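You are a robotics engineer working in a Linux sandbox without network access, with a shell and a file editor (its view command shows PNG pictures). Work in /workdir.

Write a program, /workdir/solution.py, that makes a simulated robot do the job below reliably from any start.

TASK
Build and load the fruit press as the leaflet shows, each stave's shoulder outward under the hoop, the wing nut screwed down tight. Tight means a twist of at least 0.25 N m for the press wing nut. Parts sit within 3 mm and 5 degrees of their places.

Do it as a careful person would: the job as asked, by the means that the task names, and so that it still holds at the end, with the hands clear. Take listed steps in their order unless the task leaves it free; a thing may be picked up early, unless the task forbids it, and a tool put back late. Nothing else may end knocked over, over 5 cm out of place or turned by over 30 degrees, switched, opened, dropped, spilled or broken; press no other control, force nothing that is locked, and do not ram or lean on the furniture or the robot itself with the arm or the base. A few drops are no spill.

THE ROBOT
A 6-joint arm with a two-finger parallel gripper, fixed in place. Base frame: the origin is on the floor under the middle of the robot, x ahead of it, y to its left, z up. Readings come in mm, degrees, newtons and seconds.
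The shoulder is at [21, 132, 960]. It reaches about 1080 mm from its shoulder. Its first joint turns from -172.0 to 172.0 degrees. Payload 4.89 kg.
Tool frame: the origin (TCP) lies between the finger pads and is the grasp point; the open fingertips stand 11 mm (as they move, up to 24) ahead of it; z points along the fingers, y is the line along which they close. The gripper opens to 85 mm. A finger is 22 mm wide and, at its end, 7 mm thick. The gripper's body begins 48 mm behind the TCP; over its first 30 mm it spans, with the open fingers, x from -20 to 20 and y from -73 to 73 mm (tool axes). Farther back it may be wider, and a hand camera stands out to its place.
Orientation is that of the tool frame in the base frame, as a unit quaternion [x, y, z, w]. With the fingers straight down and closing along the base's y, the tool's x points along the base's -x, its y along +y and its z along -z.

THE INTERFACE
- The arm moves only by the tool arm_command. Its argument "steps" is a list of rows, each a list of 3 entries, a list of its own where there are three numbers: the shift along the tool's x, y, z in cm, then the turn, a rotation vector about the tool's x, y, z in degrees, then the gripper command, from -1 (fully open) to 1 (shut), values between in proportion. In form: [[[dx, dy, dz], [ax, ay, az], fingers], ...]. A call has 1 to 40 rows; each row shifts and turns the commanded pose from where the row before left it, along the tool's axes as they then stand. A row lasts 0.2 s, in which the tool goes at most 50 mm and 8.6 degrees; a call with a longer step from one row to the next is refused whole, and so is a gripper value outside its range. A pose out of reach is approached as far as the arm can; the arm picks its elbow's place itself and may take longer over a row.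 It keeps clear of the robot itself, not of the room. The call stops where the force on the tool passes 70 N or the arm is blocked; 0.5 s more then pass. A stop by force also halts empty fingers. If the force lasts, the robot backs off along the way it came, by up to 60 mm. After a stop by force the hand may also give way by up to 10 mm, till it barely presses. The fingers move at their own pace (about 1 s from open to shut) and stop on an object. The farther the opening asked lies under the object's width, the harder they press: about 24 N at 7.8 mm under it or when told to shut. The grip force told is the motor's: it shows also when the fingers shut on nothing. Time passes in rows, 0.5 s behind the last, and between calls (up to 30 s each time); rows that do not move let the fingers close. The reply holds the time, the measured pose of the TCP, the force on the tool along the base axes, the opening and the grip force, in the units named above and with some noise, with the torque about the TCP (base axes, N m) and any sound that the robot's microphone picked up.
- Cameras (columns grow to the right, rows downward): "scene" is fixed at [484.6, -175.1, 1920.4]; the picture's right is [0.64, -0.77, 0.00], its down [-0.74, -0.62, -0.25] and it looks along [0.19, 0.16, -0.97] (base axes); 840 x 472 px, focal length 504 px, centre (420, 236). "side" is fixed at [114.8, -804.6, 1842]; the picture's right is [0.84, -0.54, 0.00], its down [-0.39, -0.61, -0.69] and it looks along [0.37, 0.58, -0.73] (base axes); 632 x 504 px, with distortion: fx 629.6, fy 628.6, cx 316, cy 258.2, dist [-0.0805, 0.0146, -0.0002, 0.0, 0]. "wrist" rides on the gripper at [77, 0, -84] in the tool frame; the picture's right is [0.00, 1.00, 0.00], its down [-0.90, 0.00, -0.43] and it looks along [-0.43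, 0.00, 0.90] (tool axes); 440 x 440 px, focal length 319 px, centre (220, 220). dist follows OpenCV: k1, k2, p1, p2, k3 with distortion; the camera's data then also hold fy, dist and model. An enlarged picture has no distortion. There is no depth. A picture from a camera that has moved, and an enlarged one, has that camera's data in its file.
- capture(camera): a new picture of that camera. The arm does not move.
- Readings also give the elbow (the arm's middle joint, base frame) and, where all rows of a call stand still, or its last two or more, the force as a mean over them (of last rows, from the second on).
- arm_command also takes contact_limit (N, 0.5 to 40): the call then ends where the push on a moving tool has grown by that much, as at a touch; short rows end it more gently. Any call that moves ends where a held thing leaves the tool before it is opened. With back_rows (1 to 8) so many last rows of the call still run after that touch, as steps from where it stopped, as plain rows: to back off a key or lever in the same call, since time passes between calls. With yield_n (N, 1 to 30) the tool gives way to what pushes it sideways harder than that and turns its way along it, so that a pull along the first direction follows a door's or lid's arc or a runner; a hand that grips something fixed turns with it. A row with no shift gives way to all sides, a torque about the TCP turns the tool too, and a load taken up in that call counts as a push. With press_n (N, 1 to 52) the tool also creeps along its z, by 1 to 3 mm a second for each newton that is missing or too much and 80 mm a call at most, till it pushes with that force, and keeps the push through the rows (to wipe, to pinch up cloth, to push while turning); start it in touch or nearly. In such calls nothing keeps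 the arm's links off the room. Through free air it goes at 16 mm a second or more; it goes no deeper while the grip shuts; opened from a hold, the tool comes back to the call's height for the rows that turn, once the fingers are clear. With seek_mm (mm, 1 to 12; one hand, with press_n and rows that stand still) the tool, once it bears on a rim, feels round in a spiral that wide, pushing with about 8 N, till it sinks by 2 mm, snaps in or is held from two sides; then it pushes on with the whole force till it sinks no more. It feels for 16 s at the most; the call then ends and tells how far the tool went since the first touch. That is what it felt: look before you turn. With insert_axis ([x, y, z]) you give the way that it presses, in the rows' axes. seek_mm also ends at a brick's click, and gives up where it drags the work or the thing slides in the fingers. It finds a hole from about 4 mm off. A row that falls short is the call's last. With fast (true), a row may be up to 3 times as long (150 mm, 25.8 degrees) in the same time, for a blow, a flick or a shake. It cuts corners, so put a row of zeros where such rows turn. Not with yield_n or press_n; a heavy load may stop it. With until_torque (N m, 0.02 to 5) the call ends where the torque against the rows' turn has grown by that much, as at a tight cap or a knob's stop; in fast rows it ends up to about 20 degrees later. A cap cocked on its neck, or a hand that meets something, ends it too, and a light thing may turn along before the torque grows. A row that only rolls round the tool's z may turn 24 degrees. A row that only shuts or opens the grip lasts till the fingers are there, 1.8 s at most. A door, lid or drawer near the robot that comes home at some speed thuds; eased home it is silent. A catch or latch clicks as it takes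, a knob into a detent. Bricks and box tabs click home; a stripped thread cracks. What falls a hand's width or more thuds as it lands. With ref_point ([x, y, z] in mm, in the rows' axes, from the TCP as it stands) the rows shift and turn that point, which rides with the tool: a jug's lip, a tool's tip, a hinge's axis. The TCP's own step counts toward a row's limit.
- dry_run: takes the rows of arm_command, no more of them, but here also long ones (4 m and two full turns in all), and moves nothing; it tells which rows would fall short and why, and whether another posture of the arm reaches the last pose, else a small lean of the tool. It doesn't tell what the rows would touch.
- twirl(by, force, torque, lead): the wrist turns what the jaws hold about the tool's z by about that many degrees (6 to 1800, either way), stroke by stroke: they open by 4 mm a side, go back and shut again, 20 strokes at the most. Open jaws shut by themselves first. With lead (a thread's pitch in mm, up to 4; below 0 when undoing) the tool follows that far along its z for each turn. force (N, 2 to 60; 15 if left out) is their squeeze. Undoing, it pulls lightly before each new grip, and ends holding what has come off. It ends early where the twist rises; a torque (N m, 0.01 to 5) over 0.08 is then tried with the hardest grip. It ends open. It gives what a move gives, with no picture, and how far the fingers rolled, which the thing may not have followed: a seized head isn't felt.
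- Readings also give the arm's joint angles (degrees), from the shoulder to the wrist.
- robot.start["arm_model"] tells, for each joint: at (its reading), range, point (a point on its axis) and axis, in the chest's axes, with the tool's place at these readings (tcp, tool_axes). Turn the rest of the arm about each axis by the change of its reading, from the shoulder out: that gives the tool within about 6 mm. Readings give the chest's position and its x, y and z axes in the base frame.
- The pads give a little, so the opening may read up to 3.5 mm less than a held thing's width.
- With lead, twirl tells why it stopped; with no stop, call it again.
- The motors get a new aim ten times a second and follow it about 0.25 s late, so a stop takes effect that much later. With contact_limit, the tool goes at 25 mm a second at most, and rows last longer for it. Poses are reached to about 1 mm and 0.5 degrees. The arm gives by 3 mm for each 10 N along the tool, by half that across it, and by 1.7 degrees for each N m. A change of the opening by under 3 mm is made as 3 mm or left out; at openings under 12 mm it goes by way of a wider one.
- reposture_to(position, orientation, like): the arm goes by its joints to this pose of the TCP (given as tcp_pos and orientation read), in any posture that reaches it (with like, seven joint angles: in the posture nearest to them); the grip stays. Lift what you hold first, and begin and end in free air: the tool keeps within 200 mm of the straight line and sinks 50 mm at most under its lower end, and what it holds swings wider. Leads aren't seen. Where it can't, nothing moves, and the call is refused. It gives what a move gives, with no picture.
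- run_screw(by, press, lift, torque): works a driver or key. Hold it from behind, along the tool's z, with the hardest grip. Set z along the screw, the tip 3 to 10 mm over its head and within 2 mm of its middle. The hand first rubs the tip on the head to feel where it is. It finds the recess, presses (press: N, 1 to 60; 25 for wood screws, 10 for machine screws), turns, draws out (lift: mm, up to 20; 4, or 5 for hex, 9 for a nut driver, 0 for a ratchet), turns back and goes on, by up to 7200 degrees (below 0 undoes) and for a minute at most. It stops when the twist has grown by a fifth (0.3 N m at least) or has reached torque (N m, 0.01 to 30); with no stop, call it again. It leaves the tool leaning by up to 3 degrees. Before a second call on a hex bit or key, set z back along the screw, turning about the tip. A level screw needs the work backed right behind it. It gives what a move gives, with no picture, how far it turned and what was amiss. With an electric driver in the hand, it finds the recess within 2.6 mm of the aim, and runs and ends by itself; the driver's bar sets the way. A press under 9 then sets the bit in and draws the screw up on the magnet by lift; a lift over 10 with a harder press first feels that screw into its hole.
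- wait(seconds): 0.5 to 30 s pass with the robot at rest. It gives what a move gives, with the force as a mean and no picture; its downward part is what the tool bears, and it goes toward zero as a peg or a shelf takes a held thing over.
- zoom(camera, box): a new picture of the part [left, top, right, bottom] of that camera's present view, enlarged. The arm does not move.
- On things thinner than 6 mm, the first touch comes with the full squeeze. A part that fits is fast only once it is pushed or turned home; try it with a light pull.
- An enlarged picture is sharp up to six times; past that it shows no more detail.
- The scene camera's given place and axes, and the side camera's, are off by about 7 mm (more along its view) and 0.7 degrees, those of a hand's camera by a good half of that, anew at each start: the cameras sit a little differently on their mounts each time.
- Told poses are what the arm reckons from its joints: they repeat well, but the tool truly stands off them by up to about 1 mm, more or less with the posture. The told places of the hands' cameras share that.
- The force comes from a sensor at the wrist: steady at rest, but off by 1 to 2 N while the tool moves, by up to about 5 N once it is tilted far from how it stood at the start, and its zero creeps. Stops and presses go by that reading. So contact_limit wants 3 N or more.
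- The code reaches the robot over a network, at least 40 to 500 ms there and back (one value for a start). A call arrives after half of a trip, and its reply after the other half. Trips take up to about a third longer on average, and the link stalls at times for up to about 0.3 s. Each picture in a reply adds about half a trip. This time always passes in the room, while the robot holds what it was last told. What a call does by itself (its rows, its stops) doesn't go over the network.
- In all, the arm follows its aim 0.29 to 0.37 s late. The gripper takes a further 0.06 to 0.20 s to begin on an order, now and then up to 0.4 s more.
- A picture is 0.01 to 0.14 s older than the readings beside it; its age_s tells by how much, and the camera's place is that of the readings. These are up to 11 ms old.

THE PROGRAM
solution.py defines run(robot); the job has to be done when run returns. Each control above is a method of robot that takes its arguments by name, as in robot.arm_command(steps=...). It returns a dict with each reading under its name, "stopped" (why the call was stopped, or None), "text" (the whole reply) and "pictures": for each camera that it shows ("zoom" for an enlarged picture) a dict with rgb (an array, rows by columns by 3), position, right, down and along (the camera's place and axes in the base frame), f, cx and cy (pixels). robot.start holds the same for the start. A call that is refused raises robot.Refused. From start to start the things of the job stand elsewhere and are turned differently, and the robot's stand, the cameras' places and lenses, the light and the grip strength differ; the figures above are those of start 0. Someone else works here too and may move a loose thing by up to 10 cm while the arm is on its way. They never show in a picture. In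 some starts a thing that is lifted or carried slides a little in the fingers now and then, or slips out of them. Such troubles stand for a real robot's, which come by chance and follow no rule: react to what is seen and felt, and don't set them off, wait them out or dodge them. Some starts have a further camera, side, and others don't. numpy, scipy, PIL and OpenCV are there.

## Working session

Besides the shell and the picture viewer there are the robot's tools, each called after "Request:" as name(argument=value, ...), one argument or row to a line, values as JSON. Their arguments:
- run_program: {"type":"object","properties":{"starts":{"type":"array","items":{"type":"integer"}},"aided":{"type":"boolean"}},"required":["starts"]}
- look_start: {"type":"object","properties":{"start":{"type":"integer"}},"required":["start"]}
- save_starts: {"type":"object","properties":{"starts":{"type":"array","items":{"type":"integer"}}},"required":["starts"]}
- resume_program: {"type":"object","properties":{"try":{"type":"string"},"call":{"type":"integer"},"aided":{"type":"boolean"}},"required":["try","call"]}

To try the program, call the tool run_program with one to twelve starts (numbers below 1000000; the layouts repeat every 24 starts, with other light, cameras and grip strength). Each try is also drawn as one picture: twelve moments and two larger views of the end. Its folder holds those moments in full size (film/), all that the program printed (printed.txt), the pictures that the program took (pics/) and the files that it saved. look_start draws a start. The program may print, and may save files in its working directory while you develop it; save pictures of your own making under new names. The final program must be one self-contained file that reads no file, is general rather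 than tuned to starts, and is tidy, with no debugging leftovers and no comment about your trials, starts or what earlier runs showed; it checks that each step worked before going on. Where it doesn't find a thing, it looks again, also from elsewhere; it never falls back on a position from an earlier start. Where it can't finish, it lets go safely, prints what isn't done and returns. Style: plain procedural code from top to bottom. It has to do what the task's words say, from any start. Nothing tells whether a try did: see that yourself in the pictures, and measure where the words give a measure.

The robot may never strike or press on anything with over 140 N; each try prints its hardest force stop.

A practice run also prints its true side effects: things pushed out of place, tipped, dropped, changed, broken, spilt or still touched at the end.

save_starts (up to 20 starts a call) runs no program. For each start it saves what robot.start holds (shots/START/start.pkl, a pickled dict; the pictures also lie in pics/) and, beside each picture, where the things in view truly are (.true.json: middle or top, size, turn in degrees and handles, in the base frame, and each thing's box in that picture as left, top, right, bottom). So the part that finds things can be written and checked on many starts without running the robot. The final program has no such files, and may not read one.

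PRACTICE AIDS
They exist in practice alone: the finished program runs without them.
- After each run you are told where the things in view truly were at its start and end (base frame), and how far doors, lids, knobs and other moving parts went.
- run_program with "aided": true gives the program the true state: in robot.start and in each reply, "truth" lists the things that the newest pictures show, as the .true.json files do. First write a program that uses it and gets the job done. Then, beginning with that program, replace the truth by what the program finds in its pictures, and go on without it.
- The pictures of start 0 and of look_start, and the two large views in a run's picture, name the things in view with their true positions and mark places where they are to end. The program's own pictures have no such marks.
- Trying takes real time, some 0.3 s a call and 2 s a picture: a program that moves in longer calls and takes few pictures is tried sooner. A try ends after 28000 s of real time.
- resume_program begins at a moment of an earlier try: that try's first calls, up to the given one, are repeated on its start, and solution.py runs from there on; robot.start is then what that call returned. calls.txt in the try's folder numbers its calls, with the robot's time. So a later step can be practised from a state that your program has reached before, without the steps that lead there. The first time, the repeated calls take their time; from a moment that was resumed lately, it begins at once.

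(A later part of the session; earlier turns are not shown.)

```bash
mkdir -p /workdir/src; cd /workdir/src; cat > a_head.py <<'EOF'
"""Builds and loads the fruit press in the order of its leaflet.

The wrist camera surveys the table and is calibrated on the press base. Every part is
then looked at again, gripped, measured in the hand, set down by touch and checked.
Lengths are in mm and angles in degrees; a pose is a 4 x 4 matrix in the base frame.
"""
import itertools

import cv2
import numpy as np
from scipy import ndimage
from scipy.optimize import least_squares
from scipy.spatial import ConvexHull
from scipy.spatial.transform import Rotation

UP = np.array([0.0, 0.0, 1.0])

# The press. Its frame lies on the basket floor, at the spindle, with x along the rib.
FLOOR_OVER_TABLE = 42.0
POCKET_DEPTH = 16.0
POCKET_RADIUS = 64.0
SPINDLE_TOP = 136.0
SHOULDER = 78.0
BUNDLE_HEIGHT = 62.0
BOARD_HEIGHT = 14.0
BLOCK_SIDE = 22.0
BLOCK_OFFSET = 21.0

# The wrist camera in the tool frame.
CAMERA_PLACE = np.array([77.0, 0.0, -83.0])
CAMERA_AXES = np.array([[0.0, 1.0, 0.0], [-0.9027, 0.0, -0.4303], [-0.4303, 0.0, 0.9027]])
CAMERA_FOCAL = 318.9
CAMERA_SIZE = 440


# ---------------------------------------------------------------- poses

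def pose(place=(0, 0, 0), yaw=0.0, pitch=0.0, roll=0.0):
    result = np.eye(4)
    result[:3, :3] = Rotation.from_euler("ZYX", [yaw, pitch, roll], degrees=True).as_matrix()
    result[:3, 3] = place
    return result


def tool_pose(place, yaw=0.0, lean=0.0):
    """Fingers down; yaw points away from the camera, and the fingers lean that way."""
    return pose(place, yaw, 180.0 - lean)


def inverse(frame):
    return np.linalg.inv(frame)


def apply(frame, points):
    return np.asarray(points, float) @ frame[:3, :3].T + frame[:3, 3]


def shifted(frame, shift):
    result = frame.copy()
    result[:3, 3] += shift
    return result


def nudged(frame, change):
    """The frame moved along and turned about its own axes by six numbers."""
    step = np.eye(4)
    step[:3, :3] = Rotation.from_rotvec(change[3:], degrees=True).as_matrix()
    step[:3, 3] = change[:3]
    return frame @ step


def turn_between(first, second):
    return Rotation.from_matrix(first[:3, :3].T @ second[:3, :3]).as_rotvec(degrees=True)


def blend(first, second, share):
    result = nudged(first, np.r_[0, 0, 0, share * turn_between(first, second)])
    return shifted(result, share * (second[:3, 3] - first[:3, 3]))


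def heading(vector):
    return float(np.degrees(np.arctan2(vector[1], vector[0])))


def direction(angle):
    return np.array([np.cos(np.radians(angle)), np.sin(np.radians(angle)), 0.0])


def wrapped(angle, period=360.0):
    return (angle + period / 2) % period - period / 2


def norm(vectors):
    return np.linalg.norm(vectors, axis=-1)


EOF
cat > c_arm.py <<'EOF'
# ---------------------------------------------------------------- the arm

def measure_arm(start):
    """Link lengths from the arm model that the robot reports."""
    model = start["arm_model"]
    point, across = np.array(model["point"]), np.array(model["axis"][1])

    def span(first, second):
        step = point[second] - point[first]
        return norm(step - across * (step @ across))

    return {"axis": point[0] + start["chest position"], "upper": span(1, 3), "fore": span(3, 4),
            "wrist": span(4, 6) ** 2 - ((point[6] - point[5]) @ model["axis"][6]) ** 2,
            "side": (point[6] - point[0]) @ across,
            "hand": (model["tcp"] - point[5]) @ model["axis"][6], "roll": model["range"][6][1]}


def posture(arm, tool):
    """Where the arm's joints lie for a tool pose, how much reach is left, and the last joint's angle."""
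    along = tool[:3, 2]
    knuckle = tool[:3, 3] - arm["hand"] * along
    offset = knuckle - arm["axis"]
    swing = heading(offset) - np.degrees(np.arcsin(min(1.0, arm["side"] / norm(offset[:2]))))
    across = direction(swing + 90)
    out = np.cross(along, across)
    out /= norm(out)
    wrist = knuckle - np.sqrt(arm["wrist"]) * out
    reach = wrist - arm["side"] * across - arm["axis"]
    length = norm(reach)
    foot = (length ** 2 + arm["upper"] ** 2 - arm["fore"] ** 2) / (2 * length)
    rise = np.sqrt(max(0.0, arm["upper"] ** 2 - foot ** 2))
    elbow = arm["axis"] + (foot * reach + rise * np.cross(reach, across)) / length
    roll = np.degrees(np.arctan2(along @ np.cross(tool[:3, 0], out), -tool[:3, 0] @ out))
    return {"joints": np.array([elbow, arm["axis"] + reach, wrist, knuckle]),
            "spare": arm["upper"] + arm["fore"] - length, "roll": roll}


def reachable(arm, tool, spare=4.0):
    stance = posture(arm, tool)
    return stance["spare"] > spare and abs(stance["roll"]) < arm["roll"] - 3


def grip_command(width):
    return float(np.clip(1 - width / 42.5, -1, 1))


def fingertip(width):
    """How far the fingertips stand ahead of the TCP at an opening."""
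    return np.sqrt(57.5 ** 2 - (width / 2 - 5.5) ** 2) - 33


def take_reading(job, reply):
    job["tool"] = np.eye(4)
    job["tool"][:3, :3] = Rotation.from_quat(reply["orientation"]).as_matrix()
    job["tool"][:3, 3] = reply["tcp_pos"]
    job["width"] = reply["grip_width"]
    job["force"] = np.array(reply["ft_force"])
    return reply


def move(job, path, step=45.0, turn=8.0, **options):
    """Leads the tool through a list of poses. False where it touched something or fell short."""
    stops = [job["aim"]]
    for goal in path:
        start = stops[-1]
        count = int(np.ceil(max(norm(goal[:3, 3] - start[:3, 3]) / step,
                                norm(turn_between(start, goal)) / turn, 1)))
        stops += [blend(start, goal, (k + 1) / count) for k in range(count)]
    stops.append(stops[-1])
    for first in range(0, len(stops) - 1, 40):
        part = stops[first:first + 41]
        rows = [[((inverse(a) @ b)[:3, 3] / 10).tolist(), turn_between(a, b).tolist(),
                 grip_command(job["opening"])] for a, b in zip(part, part[1:])]
        reply = take_reading(job, job["robot"].arm_command(steps=rows, **options))
        if reply["stopped"] or "out of reach" in reply["text"]:
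            job["aim"] = job["tool"]
            return False
        job["aim"] = part[-1]
    if not options:
        gap = norm(job["tool"][:3, 3] - job["aim"][:3, 3])
        job["aim"] = blend(job["aim"], job["tool"], 1.0 if gap > 3 else 0.3)
    return True


def set_grip(job, opening):
    job["opening"] = opening
    rows = [[[0, 0, 0], [0, 0, 0], grip_command(opening)]] * 2
    take_reading(job, job["robot"].arm_command(steps=rows))


def swing_path(arm, start, goal):
    """Poses from one place in free air to another, turning the way that the last joint allows."""
    ends = [frame[:3, 3] - arm["axis"] for frame in (start, goal)]
    rolls = [posture(arm, frame)["roll"] for frame in (start, goal)]
    swings = [heading(end) for end in ends]
    plain = [pose(yaw=-swing) @ nudged(frame, [0, 0, 0, 0, 0, -roll])
             for frame, swing, roll in zip((start, goal), swings, rolls)]
    count = int(max(norm(ends[1] - ends[0]) / 42, abs(rolls[1] - rolls[0] - swings[1] + swings[0]) / 7)) + 1
    path = []
    for share in np.arange(1, count) / count:
        swing, roll, radius, height = np.array([1 - share, share]) @ [
            [swing, roll, norm(end[:2]), end[2]] for swing, roll, end in zip(swings, rolls, ends)]
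        frame = nudged(pose(yaw=swing) @ blend(*plain, share), [0, 0, 0, 0, 0, roll])
        frame[:3, 3] = arm["axis"] + radius * direction(swing) + height * UP
        path.append(drawn_in(arm, frame))
    return path + [goal]


def drawn_in(arm, tool, spare=4.0):
    """The pose, pulled toward the robot as far as it takes to be within reach."""
    while (short := spare - posture(arm, tool)["spare"]) > 0:
        tool = shifted(tool, -(short + 0.5) * direction(heading(tool[:3, 3] - arm["axis"])))
    return tool


EOF
cat > d_cam.py <<'EOF'
# ---------------------------------------------------------------- pictures

def camera_pose(tool):
    frame = np.eye(4)
    frame[:3, :3], frame[:3, 3] = CAMERA_AXES.T, CAMERA_PLACE
    return tool @ frame


def viewing_pose(target, distance, yaw, lean=0.0):
    """The tool pose that puts the target in the middle of the wrist picture."""
    camera = camera_pose(tool_pose((0, 0, 0), yaw, lean))
    return tool_pose(target - distance * camera[:3, 2] - camera[:3, 3], yaw, lean)


def make_view(picture, tool, width):
    told = np.eye(4)
    told[:3, :3] = Rotation.from_matrix(
        np.array([picture["right"], picture["down"], picture["along"]]).T).as_matrix()
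    told[:3, 3] = picture["position"]
    return {"told": told, "camera": told, "f": picture["f"], "rgb": picture["rgb"], "tool": tool,
            "width": width, "centre": np.array([picture["cx"], picture["cy"]]) - 0.5}


def take_view(job, target=None, radius=None):
    """A wrist picture; with a target, one that is enlarged to show that radius round it."""
    if target is None:
        picture = take_reading(job, job["robot"].capture(camera="wrist"))["pictures"]["wrist"]
    else:
        seen = apply(inverse(camera_pose(job["tool"])), target)
        half = int(np.clip(radius * CAMERA_FOCAL / seen[2], 40, CAMERA_SIZE / 2 - 10))
        middle = np.clip(CAMERA_SIZE / 2 + CAMERA_FOCAL * seen[:2] / seen[2], half, CAMERA_SIZE - half)
        box = [int(value) + side * half for side in (-1, 1) for value in middle]
        picture = take_reading(job, job["robot"].zoom(camera="wrist", box=box))["pictures"]["zoom"]
    view = make_view(picture, job["tool"], job["width"])
    view["camera"] = nudged(view["told"], job["mount"])
    return view


def project(view, points):
    seen = (points - view["camera"][:3, 3]) @ view["camera"][:3, :3]
    return view["centre"] + view["f"] * seen[..., :2] / np.maximum(seen[..., 2:], 1.0)


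def sample(image, pixels, outside=0.0):
    """The image's values at an array of pixel places."""
    flat = pixels.reshape(-1, 2).astype(np.float32)
    padded = np.pad(flat, ((0, 512 - len(flat) % 512), (0, 0))).reshape(-1, 512, 2)
    values = cv2.remap(image, padded, None, cv2.INTER_LINEAR, borderValue=(outside,) * 4)
    return values.reshape(-1, *image.shape[2:])[:len(flat)].reshape(pixels.shape[:-1] + image.shape[2:])


EOF
cat > ../dev/tail.py <<'EOF'


# ======================= development wrapper =======================
import pickle as _pk, time as _time
class _Proxy:
    def __init__(s, robot): s._r = robot; s.start = robot.start; s.Refused = robot.Refused; s.n = 0; s.truth = robot.start.get('truth'); s.log = open('log.txt', 'w')
    def __getattr__(s, name):
        def call(**kw):
            r = getattr(s._r, name)(**kw); s.n += 1
            if 'truth' in r: s.truth = r['truth']
            known = ('text','truth','pictures','stopped','chest axes','chest position','elbow','joint angles','orientation','time_s','tcp_pos','ft_force','wrist_torque','grip_width','finger_force',"joints allow a turn about the tool's z of")
            a = {k: (len(v) if k == 'steps' else v) for k, v in kw.items()}
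            s.log.write('#%d %s %s t%s p%s F%s T%s w%s/%s %s %s\n' % (s.n, name[:4], a, r.get('time_s'), r.get('tcp_pos'), r.get('ft_force'), r.get('wrist_torque'), r.get('grip_width'), r.get('finger_force'), (r.get('stopped') or '').replace('the force on the tool changed by as much as was asked', 'TOUCH').replace("; the commanded pose now lies on the row's line, as far along as the tool got", ''), {k: v for k, v in r.items() if k not in known} or ''))
            s.log.flush()
            return r
        return call
_P = {}
def _log(*a):
    if 'p' in _P: _P['p'].log.write(' '.join(str(x) for x in a) + '\n'); _P['p'].log.flush()
_take_view = take_view
def take_view(job, *a, **k):
    v = _take_view(job, *a, **k); p = _P['p']; v['n'] = p.n
    _pk.dump({**{k: v[k] for k in ('told','camera','f','rgb','tool','width','centre','n')}, 'truth': p.truth, 'parts': [dict(q) for q in job.get('parts', [])], 'press': job.get('press'), 'held': job.get('held') and dict(job['held'])}, open('v%04d.pkl' % p.n, 'wb'))
    return v
EOF
cat > ../dev/collect.py <<'EOF'
SURVEY=[(530,420,0),(530,140,0),(530,-140,0),(530,-420,0),(720,-420,-20),(670,-280,0),(800,-140,0),(670,0,0),(800,140,0),(670,280,0),(720,420,20)]
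def run(robot):
    robot=_P['p']=_Proxy(robot)
    job=dict(robot=robot,arm=measure_arm(robot.start),opening=85,mount=np.zeros(6))
    take_reading(job,robot.start); job['aim']=job['tool']; print(job['arm'])
    vs=[]
    for x,y,yaw in SURVEY:
        move(job,swing_path(job['arm'],job['aim'],tool_pose((x,y,1080),yaw))); vs.append(take_view(job))
    X,Y=np.meshgrid(np.arange(500,1000,4.),np.arange(-400,400,4.),indexing='ij'); P=np.stack([X,Y,X*0+795],-1); A=0
    for v in vs:
        im=v['rgb'].astype(np.float32); red=((im[...,0]>1.5*im[...,1])&(im[...,1]<1.2*im[...,2])).astype(np.float32)
        A=A+sample(red,project(v,P))
    A=ndimage.uniform_filter(A,35); c=P.reshape(-1,3)[A.argmax()]; print(c)
    for d,yaw,lean in [(300,100,0),(380,0,-20),(290,0,0),(300,0,25),(300,-80,0),(300,-160,0)]:
        T=drawn_in(job['arm'],viewing_pose(c,d,yaw,lean)); move(job,swing_path(job['arm'],job['aim'],T)); take_view(job,c,110)
        print(posture(job['arm'],job['tool'])['roll'].round(1),posture(job['arm'],job['tool'])['joints'][0].round(), robot._r.wait(seconds=.5)['joint angles'][6] if yaw==0 else '')
EOF
cd ..; cat src/a_head.py src/c_arm.py src/d_cam.py dev/tail.py dev/collect.py > solution.py
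```

```text
(no output)
```

Request:
run_program(
  starts=[25,26,27,28,29,30],
  aided=true,
)

```text
start 25: the program crashed; ended at 3 s after 2 calls; force stops 0; side effects: none; picture: runs/008_start25/film.png
truly, at the start (base frame, mm): oak stave middle [817.0, -10.0, 792.0], turned -136.0 degrees; oak stave middle [923.0, 59.0, 792.0], turned -95.0 degrees; oak stave middle [979.0, 330.0, 792.0], turned 150.0 degrees; oak stave middle [659.0, 287.0, 792.0], turned 94.0 degrees; oak stave middle [968.0, 219.0, 792.0], turned -82.0 degrees; oak stave middle [727.0, 392.0, 792.0], turned 19.0 degrees; oak stave middle [685.0, 3.0, 792.0], turned 37.0 degrees; oak stave middle [671.0, 111.0, 792.0], turned 40.0 degrees; oak stave middle [758.0, 70.0, 792.0], turned 7.0 degrees; oak stave middle [840.0, -212.0, 792.0], turned -49.0 degrees; pulp bundle middle [613.0, -2.0, 771.0], turned 156.0 degrees; half-moon board middle [651.0, 225.0, 747.0], turned 71.0 degrees; pulp bundle middle [628.0, -168.0, 771.0], turned 175.0 degrees; half-moon board middle [645.0, 379.0, 747.0], turned 160.0 degrees; press block middle [921.0, -200.0, 751.0], turned 161.0 degrees; press block middle [671.0, -639.0, 751.0], turned -99.0 degrees
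truly, at the end (base frame, mm): oak stave middle [817.0, -10.0, 792.0], turned -136.0 degrees; oak stave middle [923.0, 59.0, 792.0], turned -95.0 degrees; oak stave middle [979.0, 330.0, 792.0], turned 150.0 degrees; oak stave middle [659.0, 287.0, 792.0], turned 94.0 degrees; oak stave middle [968.0, 219.0, 792.0], turned -82.0 degrees; oak stave middle [727.0, 392.0, 792.0], turned 19.0 degrees; oak stave middle [685.0, 3.0, 792.0], turned 37.0 degrees; oak stave middle [671.0, 111.0, 792.0], turned 40.0 degrees; oak stave middle [758.0, 70.0, 792.0], turned 7.0 degrees; oak stave middle [840.0, -212.0, 792.0], turned -49.0 degrees; pulp bundle middle [613.0, -2.0, 771.0], turned 156.0 degrees; half-moon board middle [651.0, 225.0, 747.0], turned 71.0 degrees; pulp bundle middle [628.0, -168.0, 771.0], turned 175.0 degrees; half-moon board middle [645.0, 379.0, 747.0], turned 160.0 degrees; press block middle [921.0, -200.0, 751.0], turned 161.0 degrees; press block middle [671.0, -639.0, 751.0], turned -99.0 degrees
{'axis': array([ 6.010e+01, -1.000e-01,  9.599e+02]), 'upper': np.float64(424.990413299263), 'fore': np.float64(392.0622647766041), 'wrist': np.float64(9999.085344956817), 'side': np.float64(134.02622), 'hand': np.float64(242.03), 'roll': 175.0}
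Traceback (most recent call last):
  File "solution.py", line 294, in run
    move(job,swing_path(job['arm'],job['aim'],tool_pose((x,y,1080),yaw))); vs.append(take_view(job))
                                                                                     ~~~~~~~~~^^^^^
  File "solution.py", line 284, in take_view
    v = _take_view(job, *a, **k); p = _P['p']; v['n'] = p.n
  File "solution.py", line 238, in take_view
    picture = take_reading(job, job["robot"].capture(camera="wrist"))["pictures"]["wrist"]
              ~~~~~~~~~~~~^^^^^^^^^^^^^^^^^^^^^^^^^^^^^^^^^^^^^^^^^^^
  File "solution.py", line 150, in take_reading
    job["tool"][:3, :3] = Rotation.from_quat(reply["orientation"]).as_matrix()
                                             ~~~~~^^^^^^^^^^^^^^^
KeyError: 'orientation'

start 26: the program crashed; ended at 5 s after 2 calls; force stops 0; side effects: none; picture: runs/008_start26/film.png
truly, at the start (base frame, mm): oak stave middle [695.0, 253.0, 792.0], turned -61.0 degrees; oak stave middle [646.0, 65.0, 792.0], turned -177.0 degrees; oak stave middle [940.0, 337.0, 792.0], turned -91.0 degrees; oak stave middle [877.0, 52.0, 792.0], turned -171.0 degrees; oak stave middle [805.0, 442.0, 792.0], turned -174.0 degrees; oak stave middle [628.0, 252.0, 792.0], turned -71.0 degrees; oak stave middle [941.0, 289.0, 792.0], turned 137.0 degrees; oak stave middle [906.0, -63.0, 792.0], turned 171.0 degrees; oak stave middle [845.0, 127.0, 792.0], turned 162.0 degrees; oak stave middle [864.0, 420.0, 792.0], turned -105.0 degrees; pulp bundle middle [593.0, 2.0, 771.0], turned -98.0 degrees; half-moon board middle [629.0, 349.0, 747.0], turned -93.0 degrees; pulp bundle middle [665.0, 183.0, 771.0], turned 93.0 degrees; half-moon board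 middle [649.0, 500.0, 747.0], turned 153.0 degrees; press block middle [774.0, -178.0, 751.0], turned 145.0 degrees; press block middle [580.0, -398.0, 751.0], turned 59.0 degrees
truly, at the end (base frame, mm): oak stave middle [695.0, 253.0, 792.0], turned -61.0 degrees; oak stave middle [646.0, 65.0, 792.0], turned -177.0 degrees; oak stave middle [940.0, 337.0, 792.0], turned -91.0 degrees; oak stave middle [877.0, 52.0, 792.0], turned -171.0 degrees; oak stave middle [805.0, 442.0, 792.0], turned -174.0 degrees; oak stave middle [628.0, 252.0, 792.0], turned -71.0 degrees; oak stave middle [941.0, 289.0, 792.0], turned 137.0 degrees; oak stave middle [906.0, -63.0, 792.0], turned 171.0 degrees; oak stave middle [845.0, 127.0, 792.0], turned 162.0 degrees; oak stave middle [864.0, 420.0, 792.0], turned -105.0 degrees; pulp bundle middle [593.0, 2.0, 771.0], turned -98.0 degrees; half-moon board middle [629.0, 349.0, 747.0], turned -93.0 degrees; pulp bundle middle [665.0, 183.0, 771.0], turned 93.0 degrees; half-moon board middle [649.0, 500.0, 747.0], turned 153.0 degrees; press block middle [774.0, -178.0, 751.0], turned 145.0 degrees; press block middle [580.0, -398.0, 751.0], turned 59.0 degrees
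{'axis': array([5.99e+01, 2.00e-01, 9.60e+02]), 'upper': np.float64(424.9661404067046), 'fore': np.float64(391.9594859897421), 'wrist': np.float64(10006.778855013741), 'side': np.float64(134.03512), 'hand': np.float64(242.05833), 'roll': 175.0}
Traceback (most recent call last):
  File "solution.py", line 294, in run
    move(job,swing_path(job['arm'],job['aim'],tool_pose((x,y,1080),yaw))); vs.append(take_view(job))
                                                                                     ~~~~~~~~~^^^^^
  File "solution.py", line 284, in take_view
    v = _take_view(job, *a, **k); p = _P['p']; v['n'] = p.n
  File "solution.py", line 238, in take_view
    picture = take_reading(job, job["robot"].capture(camera="wrist"))["pictures"]["wrist"]
              ~~~~~~~~~~~~^^^^^^^^^^^^^^^^^^^^^^^^^^^^^^^^^^^^^^^^^^^
  File "solution.py", line 150, in take_reading
    job["tool"][:3, :3] = Rotation.from_quat(reply["orientation"]).as_matrix()
                                             ~~~~~^^^^^^^^^^^^^^^
KeyError: 'orientation'

start 27: the program crashed; ended at 2 s after 2 calls; force stops 0; side effects: none; picture: runs/008_start27/film.png
truly, at the start (base frame, mm): oak stave middle [804.0, 394.0, 792.0], turned -142.0 degrees; oak stave middle [757.0, -61.0, 792.0], turned 126.0 degrees; oak stave middle [483.0, 59.0, 792.0], turned 162.0 degrees; oak stave middle [816.0, 307.0, 792.0], turned 6.0 degrees; oak stave middle [650.0, 360.0, 792.0], turned 171.0 degrees; oak stave middle [488.0, 414.0, 792.0], turned 70.0 degrees; oak stave middle [614.0, 431.0, 792.0], turned -122.0 degrees; oak stave middle [530.0, 25.0, 792.0], turned 116.0 degrees; oak stave middle [710.0, 127.0, 792.0], turned 45.0 degrees; oak stave middle [773.0, 121.0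, 792.0], turned 10.0 degrees; pulp bundle middle [569.0, -141.0, 771.0], turned -173.0 degrees; half-moon board middle [587.0, 313.0, 747.0], turned 15.0 degrees; pulp bundle middle [661.0, 564.0, 771.0], turned 119.0 degrees; half-moon board middle [896.0, 440.0, 747.0], turned 76.0 degrees; press block middle [744.0, -118.0, 751.0], turned -18.0 degrees; press block middle [602.0, -474.0, 751.0], turned -23.0 degrees
truly, at the end (base frame, mm): oak stave middle [804.0, 394.0, 792.0], turned -142.0 degrees; oak stave middle [757.0, -61.0, 792.0], turned 126.0 degrees; oak stave middle [483.0, 59.0, 792.0], turned 162.0 degrees; oak stave middle [816.0, 307.0, 792.0], turned 6.0 degrees; oak stave middle [650.0, 360.0, 792.0], turned 171.0 degrees; oak stave middle [488.0, 414.0, 792.0], turned 70.0 degrees; oak stave middle [614.0, 431.0, 792.0], turned -122.0 degrees; oak stave middle [530.0, 25.0, 792.0], turned 116.0 degrees; oak stave middle [710.0, 127.0, 792.0], turned 45.0 degrees; oak stave middle [773.0, 121.0, 792.0], turned 10.0 degrees; pulp bundle middle [569.0, -141.0, 771.0], turned -173.0 degrees; half-moon board middle [587.0, 313.0, 747.0], turned 15.0 degrees; pulp bundle middle [661.0, 564.0, 771.0], turned 119.0 degrees; half-moon board middle [896.0, 440.0, 747.0], turned 76.0 degrees; press block middle [744.0, -118.0, 751.0], turned -18.0 degrees; press block middle [602.0, -474.0, 751.0], turned -23.0 degrees
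{'axis': array([ 6.01e+01, -1.00e-01,  9.60e+02]), 'upper': np.float64(425.0181489107455), 'fore': np.float64(392.00636029999094), 'wrist': np.float64(10011.585286691954), 'side': np.float64(134.00254), 'hand': np.float64(242.02114), 'roll': 175.0}
Traceback (most recent call last):
  File "solution.py", line 294, in run
    move(job,swing_path(job['arm'],job['aim'],tool_pose((x,y,1080),yaw))); vs.append(take_view(job))
                                                                                     ~~~~~~~~~^^^^^
  File "solution.py", line 284, in take_view
    v = _take_view(job, *a, **k); p = _P['p']; v['n'] = p.n
  File "solution.py", line 238, in take_view
    picture = take_reading(job, job["robot"].capture(camera="wrist"))["pictures"]["wrist"]
              ~~~~~~~~~~~~^^^^^^^^^^^^^^^^^^^^^^^^^^^^^^^^^^^^^^^^^^^
  File "solution.py", line 150, in take_reading
    job["tool"][:3, :3] = Rotation.from_quat(reply["orientation"]).as_matrix()
                                             ~~~~~^^^^^^^^^^^^^^^
KeyError: 'orientation'

start 28: the program crashed; ended at 7 s after 2 calls; force stops 0; side effects: none; picture: runs/008_start28/film.png
truly, at the start (base frame, mm): oak stave middle [799.0, 11.0, 792.0], turned 29.0 degrees; oak stave middle [961.0, 121.0, 792.0], turned 108.0 degrees; oak stave middle [659.0, -11.0, 792.0], turned -17.0 degrees; oak stave middle [648.0, -109.0, 792.0], turned 31.0 degrees; oak stave middle [1020.0, 294.0, 792.0], turned -47.0 degrees; oak stave middle [690.0, 363.0, 792.0], turned 150.0 degrees; oak stave middle [621.0, 347.0, 792.0], turned -144.0 degrees; oak stave middle [703.0, -8.0, 792.0], turned 37.0 degrees; oak stave middle [785.0, 188.0, 792.0], turned 8.0 degrees; oak stave middle [759.0, 61.0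, 792.0], turned 109.0 degrees; pulp bundle middle [917.0, 10.0, 771.0], turned 71.0 degrees; half-moon board middle [695.0, 204.0, 747.0], turned -77.0 degrees; pulp bundle middle [673.0, 127.0, 771.0], turned 94.0 degrees; half-moon board middle [738.0, 300.0, 747.0], turned -89.0 degrees; press block middle [632.0, -468.0, 751.0], turned -77.0 degrees; press block middle [994.0, -304.0, 751.0], turned 26.0 degrees
truly, at the end (base frame, mm): oak stave middle [799.0, 11.0, 792.0], turned 29.0 degrees; oak stave middle [961.0, 121.0, 792.0], turned 108.0 degrees; oak stave middle [659.0, -11.0, 792.0], turned -17.0 degrees; oak stave middle [648.0, -109.0, 792.0], turned 31.0 degrees; oak stave middle [1020.0, 294.0, 792.0], turned -47.0 degrees; oak stave middle [690.0, 363.0, 792.0], turned 150.0 degrees; oak stave middle [621.0, 347.0, 792.0], turned -144.0 degrees; oak stave middle [703.0, -8.0, 792.0], turned 37.0 degrees; oak stave middle [785.0, 188.0, 792.0], turned 8.0 degrees; oak stave middle [759.0, 61.0, 792.0], turned 109.0 degrees; pulp bundle middle [917.0, 10.0, 771.0], turned 71.0 degrees; half-moon board middle [695.0, 204.0, 747.0], turned -77.0 degrees; pulp bundle middle [673.0, 127.0, 771.0], turned 94.0 degrees; half-moon board middle [738.0, 300.0, 747.0], turned -89.0 degrees; press block middle [632.0, -468.0, 751.0], turned -77.0 degrees; press block middle [994.0, -304.0, 751.0], turned 26.0 degrees
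{'axis': array([ 59.8,   0. , 960.2]), 'upper': np.float64(424.9571968759417), 'fore': np.float64(391.9403270854357), 'wrist': np.float64(10017.952777087448), 'side': np.float64(133.95165999999995), 'hand': np.float64(242.0653), 'roll': 175.0}
Traceback (most recent call last):
  File "solution.py", line 294, in run
    move(job,swing_path(job['arm'],job['aim'],tool_pose((x,y,1080),yaw))); vs.append(take_view(job))
                                                                                     ~~~~~~~~~^^^^^
  File "solution.py", line 284, in take_view
    v = _take_view(job, *a, **k); p = _P['p']; v['n'] = p.n
  File "solution.py", line 238, in take_view
    picture = take_reading(job, job["robot"].capture(camera="wrist"))["pictures"]["wrist"]
              ~~~~~~~~~~~~^^^^^^^^^^^^^^^^^^^^^^^^^^^^^^^^^^^^^^^^^^^
  File "solution.py", line 150, in take_reading
    job["tool"][:3, :3] = Rotation.from_quat(reply["orientation"]).as_matrix()
                                             ~~~~~^^^^^^^^^^^^^^^
KeyError: 'orientation'

start 29: the program crashed; ended at 3 s after 2 calls; force stops 0; side effects: none; picture: runs/008_start29/film.png
truly, at the start (base frame, mm): oak stave middle [799.0, -69.0, 792.0], turned -88.0 degrees; oak stave middle [607.0, -4.0, 798.0], turned -149.0 degrees; oak stave middle [779.0, -16.0, 792.0], turned 80.0 degrees; oak stave middle [626.0, 252.0, 792.0], turned 0.0 degrees; oak stave middle [473.0, 127.0, 792.0], turned 109.0 degrees; oak stave middle [587.0, 108.0, 792.0], turned -142.0 degrees; oak stave middle [748.0, 392.0, 792.0], turned -55.0 degrees; oak stave middle [617.0, 193.0, 792.0], turned -116.0 degrees; oak stave middle [657.0, 411.0, 792.0], turned 64.0 degrees; oak stave middle [638.0, 66.0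, 792.0], turned 138.0 degrees; pulp bundle middle [512.0, -12.0, 771.0], turned 156.0 degrees; half-moon board middle [860.0, 322.0, 747.0], turned 139.0 degrees; pulp bundle middle [509.0, 251.0, 771.0], turned 111.0 degrees; half-moon board middle [522.0, 404.0, 747.0], turned -16.0 degrees; press block middle [684.0, -281.0, 751.0], turned 7.0 degrees; press block middle [778.0, -187.0, 751.0], turned -171.0 degrees
truly, at the end (base frame, mm): oak stave middle [799.0, -69.0, 792.0], turned -88.0 degrees; oak stave middle [607.0, -4.0, 798.0], turned -149.0 degrees; oak stave middle [779.0, -16.0, 792.0], turned 80.0 degrees; oak stave middle [626.0, 252.0, 792.0], turned 0.0 degrees; oak stave middle [473.0, 127.0, 792.0], turned 109.0 degrees; oak stave middle [587.0, 108.0, 792.0], turned -142.0 degrees; oak stave middle [748.0, 392.0, 792.0], turned -55.0 degrees; oak stave middle [617.0, 193.0, 792.0], turned -116.0 degrees; oak stave middle [657.0, 411.0, 792.0], turned 64.0 degrees; oak stave middle [638.0, 66.0, 792.0], turned 138.0 degrees; pulp bundle middle [512.0, -12.0, 771.0], turned 156.0 degrees; half-moon board middle [860.0, 322.0, 747.0], turned 139.0 degrees; pulp bundle middle [509.0, 251.0, 771.0], turned 111.0 degrees; half-moon board middle [522.0, 404.0, 747.0], turned -16.0 degrees; press block middle [684.0, -281.0, 751.0], turned 7.0 degrees; press block middle [778.0, -187.0, 751.0], turned -171.0 degrees
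{'axis': array([6.000e+01, 1.000e-01, 9.602e+02]), 'upper': np.float64(425.0365956994116), 'fore': np.float64(391.9462430173837), 'wrist': np.float64(10016.341801682884), 'side': np.float64(133.87618999999998), 'hand': np.float64(242.06733), 'roll': 175.0}
Traceback (most recent call last):
  File "solution.py", line 294, in run
    move(job,swing_path(job['arm'],job['aim'],tool_pose((x,y,1080),yaw))); vs.append(take_view(job))
                                                                                     ~~~~~~~~~^^^^^
  File "solution.py", line 284, in take_view
    v = _take_view(job, *a, **k); p = _P['p']; v['n'] = p.n
  File "solution.py", line 238, in take_view
    picture = take_reading(job, job["robot"].capture(camera="wrist"))["pictures"]["wrist"]
              ~~~~~~~~~~~~^^^^^^^^^^^^^^^^^^^^^^^^^^^^^^^^^^^^^^^^^^^
  File "solution.py", line 150, in take_reading
    job["tool"][:3, :3] = Rotation.from_quat(reply["orientation"]).as_matrix()
                                             ~~~~~^^^^^^^^^^^^^^^
KeyError: 'orientation'

start 30: the program crashed; ended at 4 s after 2 calls; force stops 0; side effects: none; picture: runs/008_start30/film.png
truly, at the start (base frame, mm): oak stave middle [775.0, 474.0, 792.0], turned 14.0 degrees; oak stave middle [651.0, -35.0, 792.0], turned 30.0 degrees; oak stave middle [670.0, 17.0, 792.0], turned -72.0 degrees; oak stave middle [824.0, 409.0, 792.0], turned -136.0 degrees; oak stave middle [920.0, 16.0, 792.0], turned -100.0 degrees; oak stave middle [994.0, 195.0, 792.0], turned 61.0 degrees; oak stave middle [979.0, 303.0, 792.0], turned -175.0 degrees; oak stave middle [963.0, 22.0, 792.0], turned -5.0 degrees; oak stave middle [855.0, 457.0, 792.0], turned -100.0 degrees; oak stave middle [642.0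, 64.0, 792.0], turned -71.0 degrees; pulp bundle middle [743.0, 117.0, 771.0], turned -82.0 degrees; half-moon board middle [730.0, 285.0, 747.0], turned -90.0 degrees; pulp bundle middle [724.0, 209.0, 771.0], turned -91.0 degrees; half-moon board middle [721.0, 353.0, 747.0], turned -84.0 degrees; press block middle [676.0, -360.0, 751.0], turned 132.0 degrees; press block middle [644.0, -112.0, 751.0], turned 86.0 degrees
truly, at the end (base frame, mm): oak stave middle [775.0, 474.0, 792.0], turned 14.0 degrees; oak stave middle [651.0, -35.0, 792.0], turned 30.0 degrees; oak stave middle [670.0, 17.0, 792.0], turned -72.0 degrees; oak stave middle [824.0, 409.0, 792.0], turned -136.0 degrees; oak stave middle [920.0, 16.0, 792.0], turned -100.0 degrees; oak stave middle [994.0, 195.0, 792.0], turned 61.0 degrees; oak stave middle [979.0, 303.0, 792.0], turned -175.0 degrees; oak stave middle [963.0, 22.0, 792.0], turned -5.0 degrees; oak stave middle [855.0, 457.0, 792.0], turned -100.0 degrees; oak stave middle [642.0, 64.0, 792.0], turned -71.0 degrees; pulp bundle middle [743.0, 117.0, 771.0], turned -82.0 degrees; half-moon board middle [730.0, 285.0, 747.0], turned -90.0 degrees; pulp bundle middle [724.0, 209.0, 771.0], turned -91.0 degrees; half-moon board middle [721.0, 353.0, 747.0], turned -84.0 degrees; press block middle [676.0, -360.0, 751.0], turned 132.0 degrees; press block middle [644.0, -112.0, 751.0], turned 86.0 degrees
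{'axis': array([6.000e+01, 1.000e-01, 9.601e+02]), 'upper': np.float64(425.01035546595136), 'fore': np.float64(391.9878951379949), 'wrist': np.float64(10018.11637854601), 'side': np.float64(134.01907999999997), 'hand': np.float64(242.01548), 'roll': 175.0}
Traceback (most recent call last):
  File "solution.py", line 294, in run
    move(job,swing_path(job['arm'],job['aim'],tool_pose((x,y,1080),yaw))); vs.append(take_view(job))
                                                                                     ~~~~~~~~~^^^^^
  File "solution.py", line 284, in take_view
    v = _take_view(job, *a, **k); p = _P['p']; v['n'] = p.n
  File "solution.py", line 238, in take_view
    picture = take_reading(job, job["robot"].capture(camera="wrist"))["pictures"]["wrist"]
              ~~~~~~~~~~~~^^^^^^^^^^^^^^^^^^^^^^^^^^^^^^^^^^^^^^^^^^^
  File "solution.py", line 150, in take_reading
    job["tool"][:3, :3] = Rotation.from_quat(reply["orientation"]).as_matrix()
                                             ~~~~~^^^^^^^^^^^^^^^
KeyError: 'orientation'
```

```bash
ls /workdir/runs
```

```text
002_start0
003_start0
004_start0
005_start0
006_start0
007_start0
008_start25
008_start26
008_start27
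008_start28
008_start29
008_start30
```

```bash
cd /workdir && ls && cat src/a_head.py && cat src/c_arm.py && cat src/d_cam.py
```

```text
dev
lib0.py
m0.png
m1.png
mont.py
pics
runs
shots
solution.py
src
start0
"""Builds and loads the fruit press in the order of its leaflet.

The wrist camera surveys the table and is calibrated on the press base. Every part is
then looked at again, gripped, measured in the hand, set down by touch and checked.
Lengths are in mm and angles in degrees; a pose is a 4 x 4 matrix in the base frame.
"""
import itertools

import cv2
import numpy as np
from scipy import ndimage
from scipy.optimize import least_squares
from scipy.spatial import ConvexHull
from scipy.spatial.transform import Rotation

UP = np.array([0.0, 0.0, 1.0])

# The press. Its frame lies on the basket floor, at the spindle, with x along the rib.
FLOOR_OVER_TABLE = 42.0
POCKET_DEPTH = 16.0
POCKET_RADIUS = 64.0
SPINDLE_TOP = 136.0
SHOULDER = 78.0
BUNDLE_HEIGHT = 62.0
BOARD_HEIGHT = 14.0
BLOCK_SIDE = 22.0
BLOCK_OFFSET = 21.0

# The wrist camera in the tool frame.
CAMERA_PLACE = np.array([77.0, 0.0, -83.0])
CAMERA_AXES = np.array([[0.0, 1.0, 0.0], [-0.9027, 0.0, -0.4303], [-0.4303, 0.0, 0.9027]])
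CAMERA_FOCAL = 318.9
CAMERA_SIZE = 440


# ---------------------------------------------------------------- poses

def pose(place=(0, 0, 0), yaw=0.0, pitch=0.0, roll=0.0):
    result = np.eye(4)
    result[:3, :3] = Rotation.from_euler("ZYX", [yaw, pitch, roll], degrees=True).as_matrix()
    result[:3, 3] = place
    return result


def tool_pose(place, yaw=0.0, lean=0.0):
    """Fingers down; yaw points away from the camera, and the fingers lean that way."""
    return pose(place, yaw, 180.0 - lean)


def inverse(frame):
    return np.linalg.inv(frame)


def apply(frame, points):
    return np.asarray(points, float) @ frame[:3, :3].T + frame[:3, 3]


def shifted(frame, shift):
    result = frame.copy()
    result[:3, 3] += shift
    return result


def nudged(frame, change):
    """The frame moved along and turned about its own axes by six numbers."""
    step = np.eye(4)
    step[:3, :3] = Rotation.from_rotvec(change[3:], degrees=True).as_matrix()
    step[:3, 3] = change[:3]
    return frame @ step


def turn_between(first, second):
    return Rotation.from_matrix(first[:3, :3].T @ second[:3, :3]).as_rotvec(degrees=True)


def blend(first, second, share):
    result = nudged(first, np.r_[0, 0, 0, share * turn_between(first, second)])
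    return shifted(result, share * (second[:3, 3] - first[:3, 3]))


def heading(vector):
    return float(np.degrees(np.arctan2(vector[1], vector[0])))


def direction(angle):
    return np.array([np.cos(np.radians(angle)), np.sin(np.radians(angle)), 0.0])


def wrapped(angle, period=360.0):
    return (angle + period / 2) % period - period / 2


def norm(vectors):
    return np.linalg.norm(vectors, axis=-1)


# ---------------------------------------------------------------- the arm

def measure_arm(start):
    """Link lengths from the arm model that the robot reports."""
    model = start["arm_model"]
    point, across = np.array(model["point"]), np.array(model["axis"][1])

    def span(first, second):
        step = point[second] - point[first]
        return norm(step - across * (step @ across))

    return {"axis": point[0] + start["chest position"], "upper": span(1, 3), "fore": span(3, 4),
            "wrist": span(4, 6) ** 2 - ((point[6] - point[5]) @ model["axis"][6]) ** 2,
            "side": (point[6] - point[0]) @ across,
            "hand": (model["tcp"] - point[5]) @ model["axis"][6], "roll": model["range"][6][1]}


def posture(arm, tool):
    """Where the arm's joints lie for a tool pose, how much reach is left, and the last joint's angle."""
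    along = tool[:3, 2]
    knuckle = tool[:3, 3] - arm["hand"] * along
    offset = knuckle - arm["axis"]
    swing = heading(offset) - np.degrees(np.arcsin(min(1.0, arm["side"] / norm(offset[:2]))))
    across = direction(swing + 90)
    out = np.cross(along, across)
    out /= norm(out)
    wrist = knuckle - np.sqrt(arm["wrist"]) * out
    reach = wrist - arm["side"] * across - arm["axis"]
    length = norm(reach)
    foot = (length ** 2 + arm["upper"] ** 2 - arm["fore"] ** 2) / (2 * length)
    rise = np.sqrt(max(0.0, arm["upper"] ** 2 - foot ** 2))
    elbow = arm["axis"] + (foot * reach + rise * np.cross(reach, across)) / length
    roll = np.degrees(np.arctan2(along @ np.cross(tool[:3, 0], out), -tool[:3, 0] @ out))
    return {"joints": np.array([elbow, arm["axis"] + reach, wrist, knuckle]),
            "spare": arm["upper"] + arm["fore"] - length, "roll": roll}


def reachable(arm, tool, spare=4.0):
    stance = posture(arm, tool)
    return stance["spare"] > spare and abs(stance["roll"]) < arm["roll"] - 3


def grip_command(width):
    return float(np.clip(1 - width / 42.5, -1, 1))


def fingertip(width):
    """How far the fingertips stand ahead of the TCP at an opening."""
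    return np.sqrt(57.5 ** 2 - (width / 2 - 5.5) ** 2) - 33


def take_reading(job, reply):
    job["tool"] = np.eye(4)
    job["tool"][:3, :3] = Rotation.from_quat(reply["orientation"]).as_matrix()
    job["tool"][:3, 3] = reply["tcp_pos"]
    job["width"] = reply["grip_width"]
    job["force"] = np.array(reply["ft_force"])
    return reply


def move(job, path, step=45.0, turn=8.0, **options):
    """Leads the tool through a list of poses. False where it touched something or fell short."""
    stops = [job["aim"]]
    for goal in path:
        start = stops[-1]
        count = int(np.ceil(max(norm(goal[:3, 3] - start[:3, 3]) / step,
                                norm(turn_between(start, goal)) / turn, 1)))
        stops += [blend(start, goal, (k + 1) / count) for k in range(count)]
    stops.append(stops[-1])
    for first in range(0, len(stops) - 1, 40):
        part = stops[first:first + 41]
        rows = [[((inverse(a) @ b)[:3, 3] / 10).tolist(), turn_between(a, b).tolist(),
                 grip_command(job["opening"])] for a, b in zip(part, part[1:])]
        reply = take_reading(job, job["robot"].arm_command(steps=rows, **options))
        if reply["stopped"] or "out of reach" in reply["text"]:
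            job["aim"] = job["tool"]
            return False
        job["aim"] = part[-1]
    if not options:
        gap = norm(job["tool"][:3, 3] - job["aim"][:3, 3])
        job["aim"] = blend(job["aim"], job["tool"], 1.0 if gap > 3 else 0.3)
    return True


def set_grip(job, opening):
    job["opening"] = opening
    rows = [[[0, 0, 0], [0, 0, 0], grip_command(opening)]] * 2
    take_reading(job, job["robot"].arm_command(steps=rows))


def swing_path(arm, start, goal):
    """Poses from one place in free air to another, turning the way that the last joint allows."""
    ends = [frame[:3, 3] - arm["axis"] for frame in (start, goal)]
    rolls = [posture(arm, frame)["roll"] for frame in (start, goal)]
    swings = [heading(end) for end in ends]
    plain = [pose(yaw=-swing) @ nudged(frame, [0, 0, 0, 0, 0, -roll])
             for frame, swing, roll in zip((start, goal), swings, rolls)]
    count = int(max(norm(ends[1] - ends[0]) / 42, abs(rolls[1] - rolls[0] - swings[1] + swings[0]) / 7)) + 1
    path = []
    for share in np.arange(1, count) / count:
        swing, roll, radius, height = np.array([1 - share, share]) @ [
            [swing, roll, norm(end[:2]), end[2]] for swing, roll, end in zip(swings, rolls, ends)]
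        frame = nudged(pose(yaw=swing) @ blend(*plain, share), [0, 0, 0, 0, 0, roll])
        frame[:3, 3] = arm["axis"] + radius * direction(swing) + height * UP
        path.append(drawn_in(arm, frame))
    return path + [goal]


def drawn_in(arm, tool, spare=4.0):
    """The pose, pulled toward the robot as far as it takes to be within reach."""
    while (short := spare - posture(arm, tool)["spare"]) > 0:
        tool = shifted(tool, -(short + 0.5) * direction(heading(tool[:3, 3] - arm["axis"])))
    return tool


# ---------------------------------------------------------------- pictures

def camera_pose(tool):
    frame = np.eye(4)
    frame[:3, :3], frame[:3, 3] = CAMERA_AXES.T, CAMERA_PLACE
    return tool @ frame


def viewing_pose(target, distance, yaw, lean=0.0):
    """The tool pose that puts the target in the middle of the wrist picture."""
    camera = camera_pose(tool_pose((0, 0, 0), yaw, lean))
    return tool_pose(target - distance * camera[:3, 2] - camera[:3, 3], yaw, lean)


def make_view(picture, tool, width):
    told = np.eye(4)
    told[:3, :3] = Rotation.from_matrix(
        np.array([picture["right"], picture["down"], picture["along"]]).T).as_matrix()
    told[:3, 3] = picture["position"]
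    return {"told": told, "camera": told, "f": picture["f"], "rgb": picture["rgb"], "tool": tool,
            "width": width, "centre": np.array([picture["cx"], picture["cy"]]) - 0.5}


def take_view(job, target=None, radius=None):
    """A wrist picture; with a target, one that is enlarged to show that radius round it."""
    if target is None:
        picture = take_reading(job, job["robot"].capture(camera="wrist"))["pictures"]["wrist"]
    else:
        seen = apply(inverse(camera_pose(job["tool"])), target)
        half = int(np.clip(radius * CAMERA_FOCAL / seen[2], 40, CAMERA_SIZE / 2 - 10))
        middle = np.clip(CAMERA_SIZE / 2 + CAMERA_FOCAL * seen[:2] / seen[2], half, CAMERA_SIZE - half)
        box = [int(value) + side * half for side in (-1, 1) for value in middle]
        picture = take_reading(job, job["robot"].zoom(camera="wrist", box=box))["pictures"]["zoom"]
    view = make_view(picture, job["tool"], job["width"])
    view["camera"] = nudged(view["told"], job["mount"])
    return view


def project(view, points):
    seen = (points - view["camera"][:3, 3]) @ view["camera"][:3, :3]
    return view["centre"] + view["f"] * seen[..., :2] / np.maximum(seen[..., 2:], 1.0)


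def sample(image, pixels, outside=0.0):
    """The image's values at an array of pixel places."""
    flat = pixels.reshape(-1, 2).astype(np.float32)
    padded = np.pad(flat, ((0, 512 - len(flat) % 512), (0, 0))).reshape(-1, 512, 2)
    values = cv2.remap(image, padded, None, cv2.INTER_LINEAR, borderValue=(outside,) * 4)
    return values.reshape(-1, *image.shape[2:])[:len(flat)].reshape(pixels.shape[:-1] + image.shape[2:])
```

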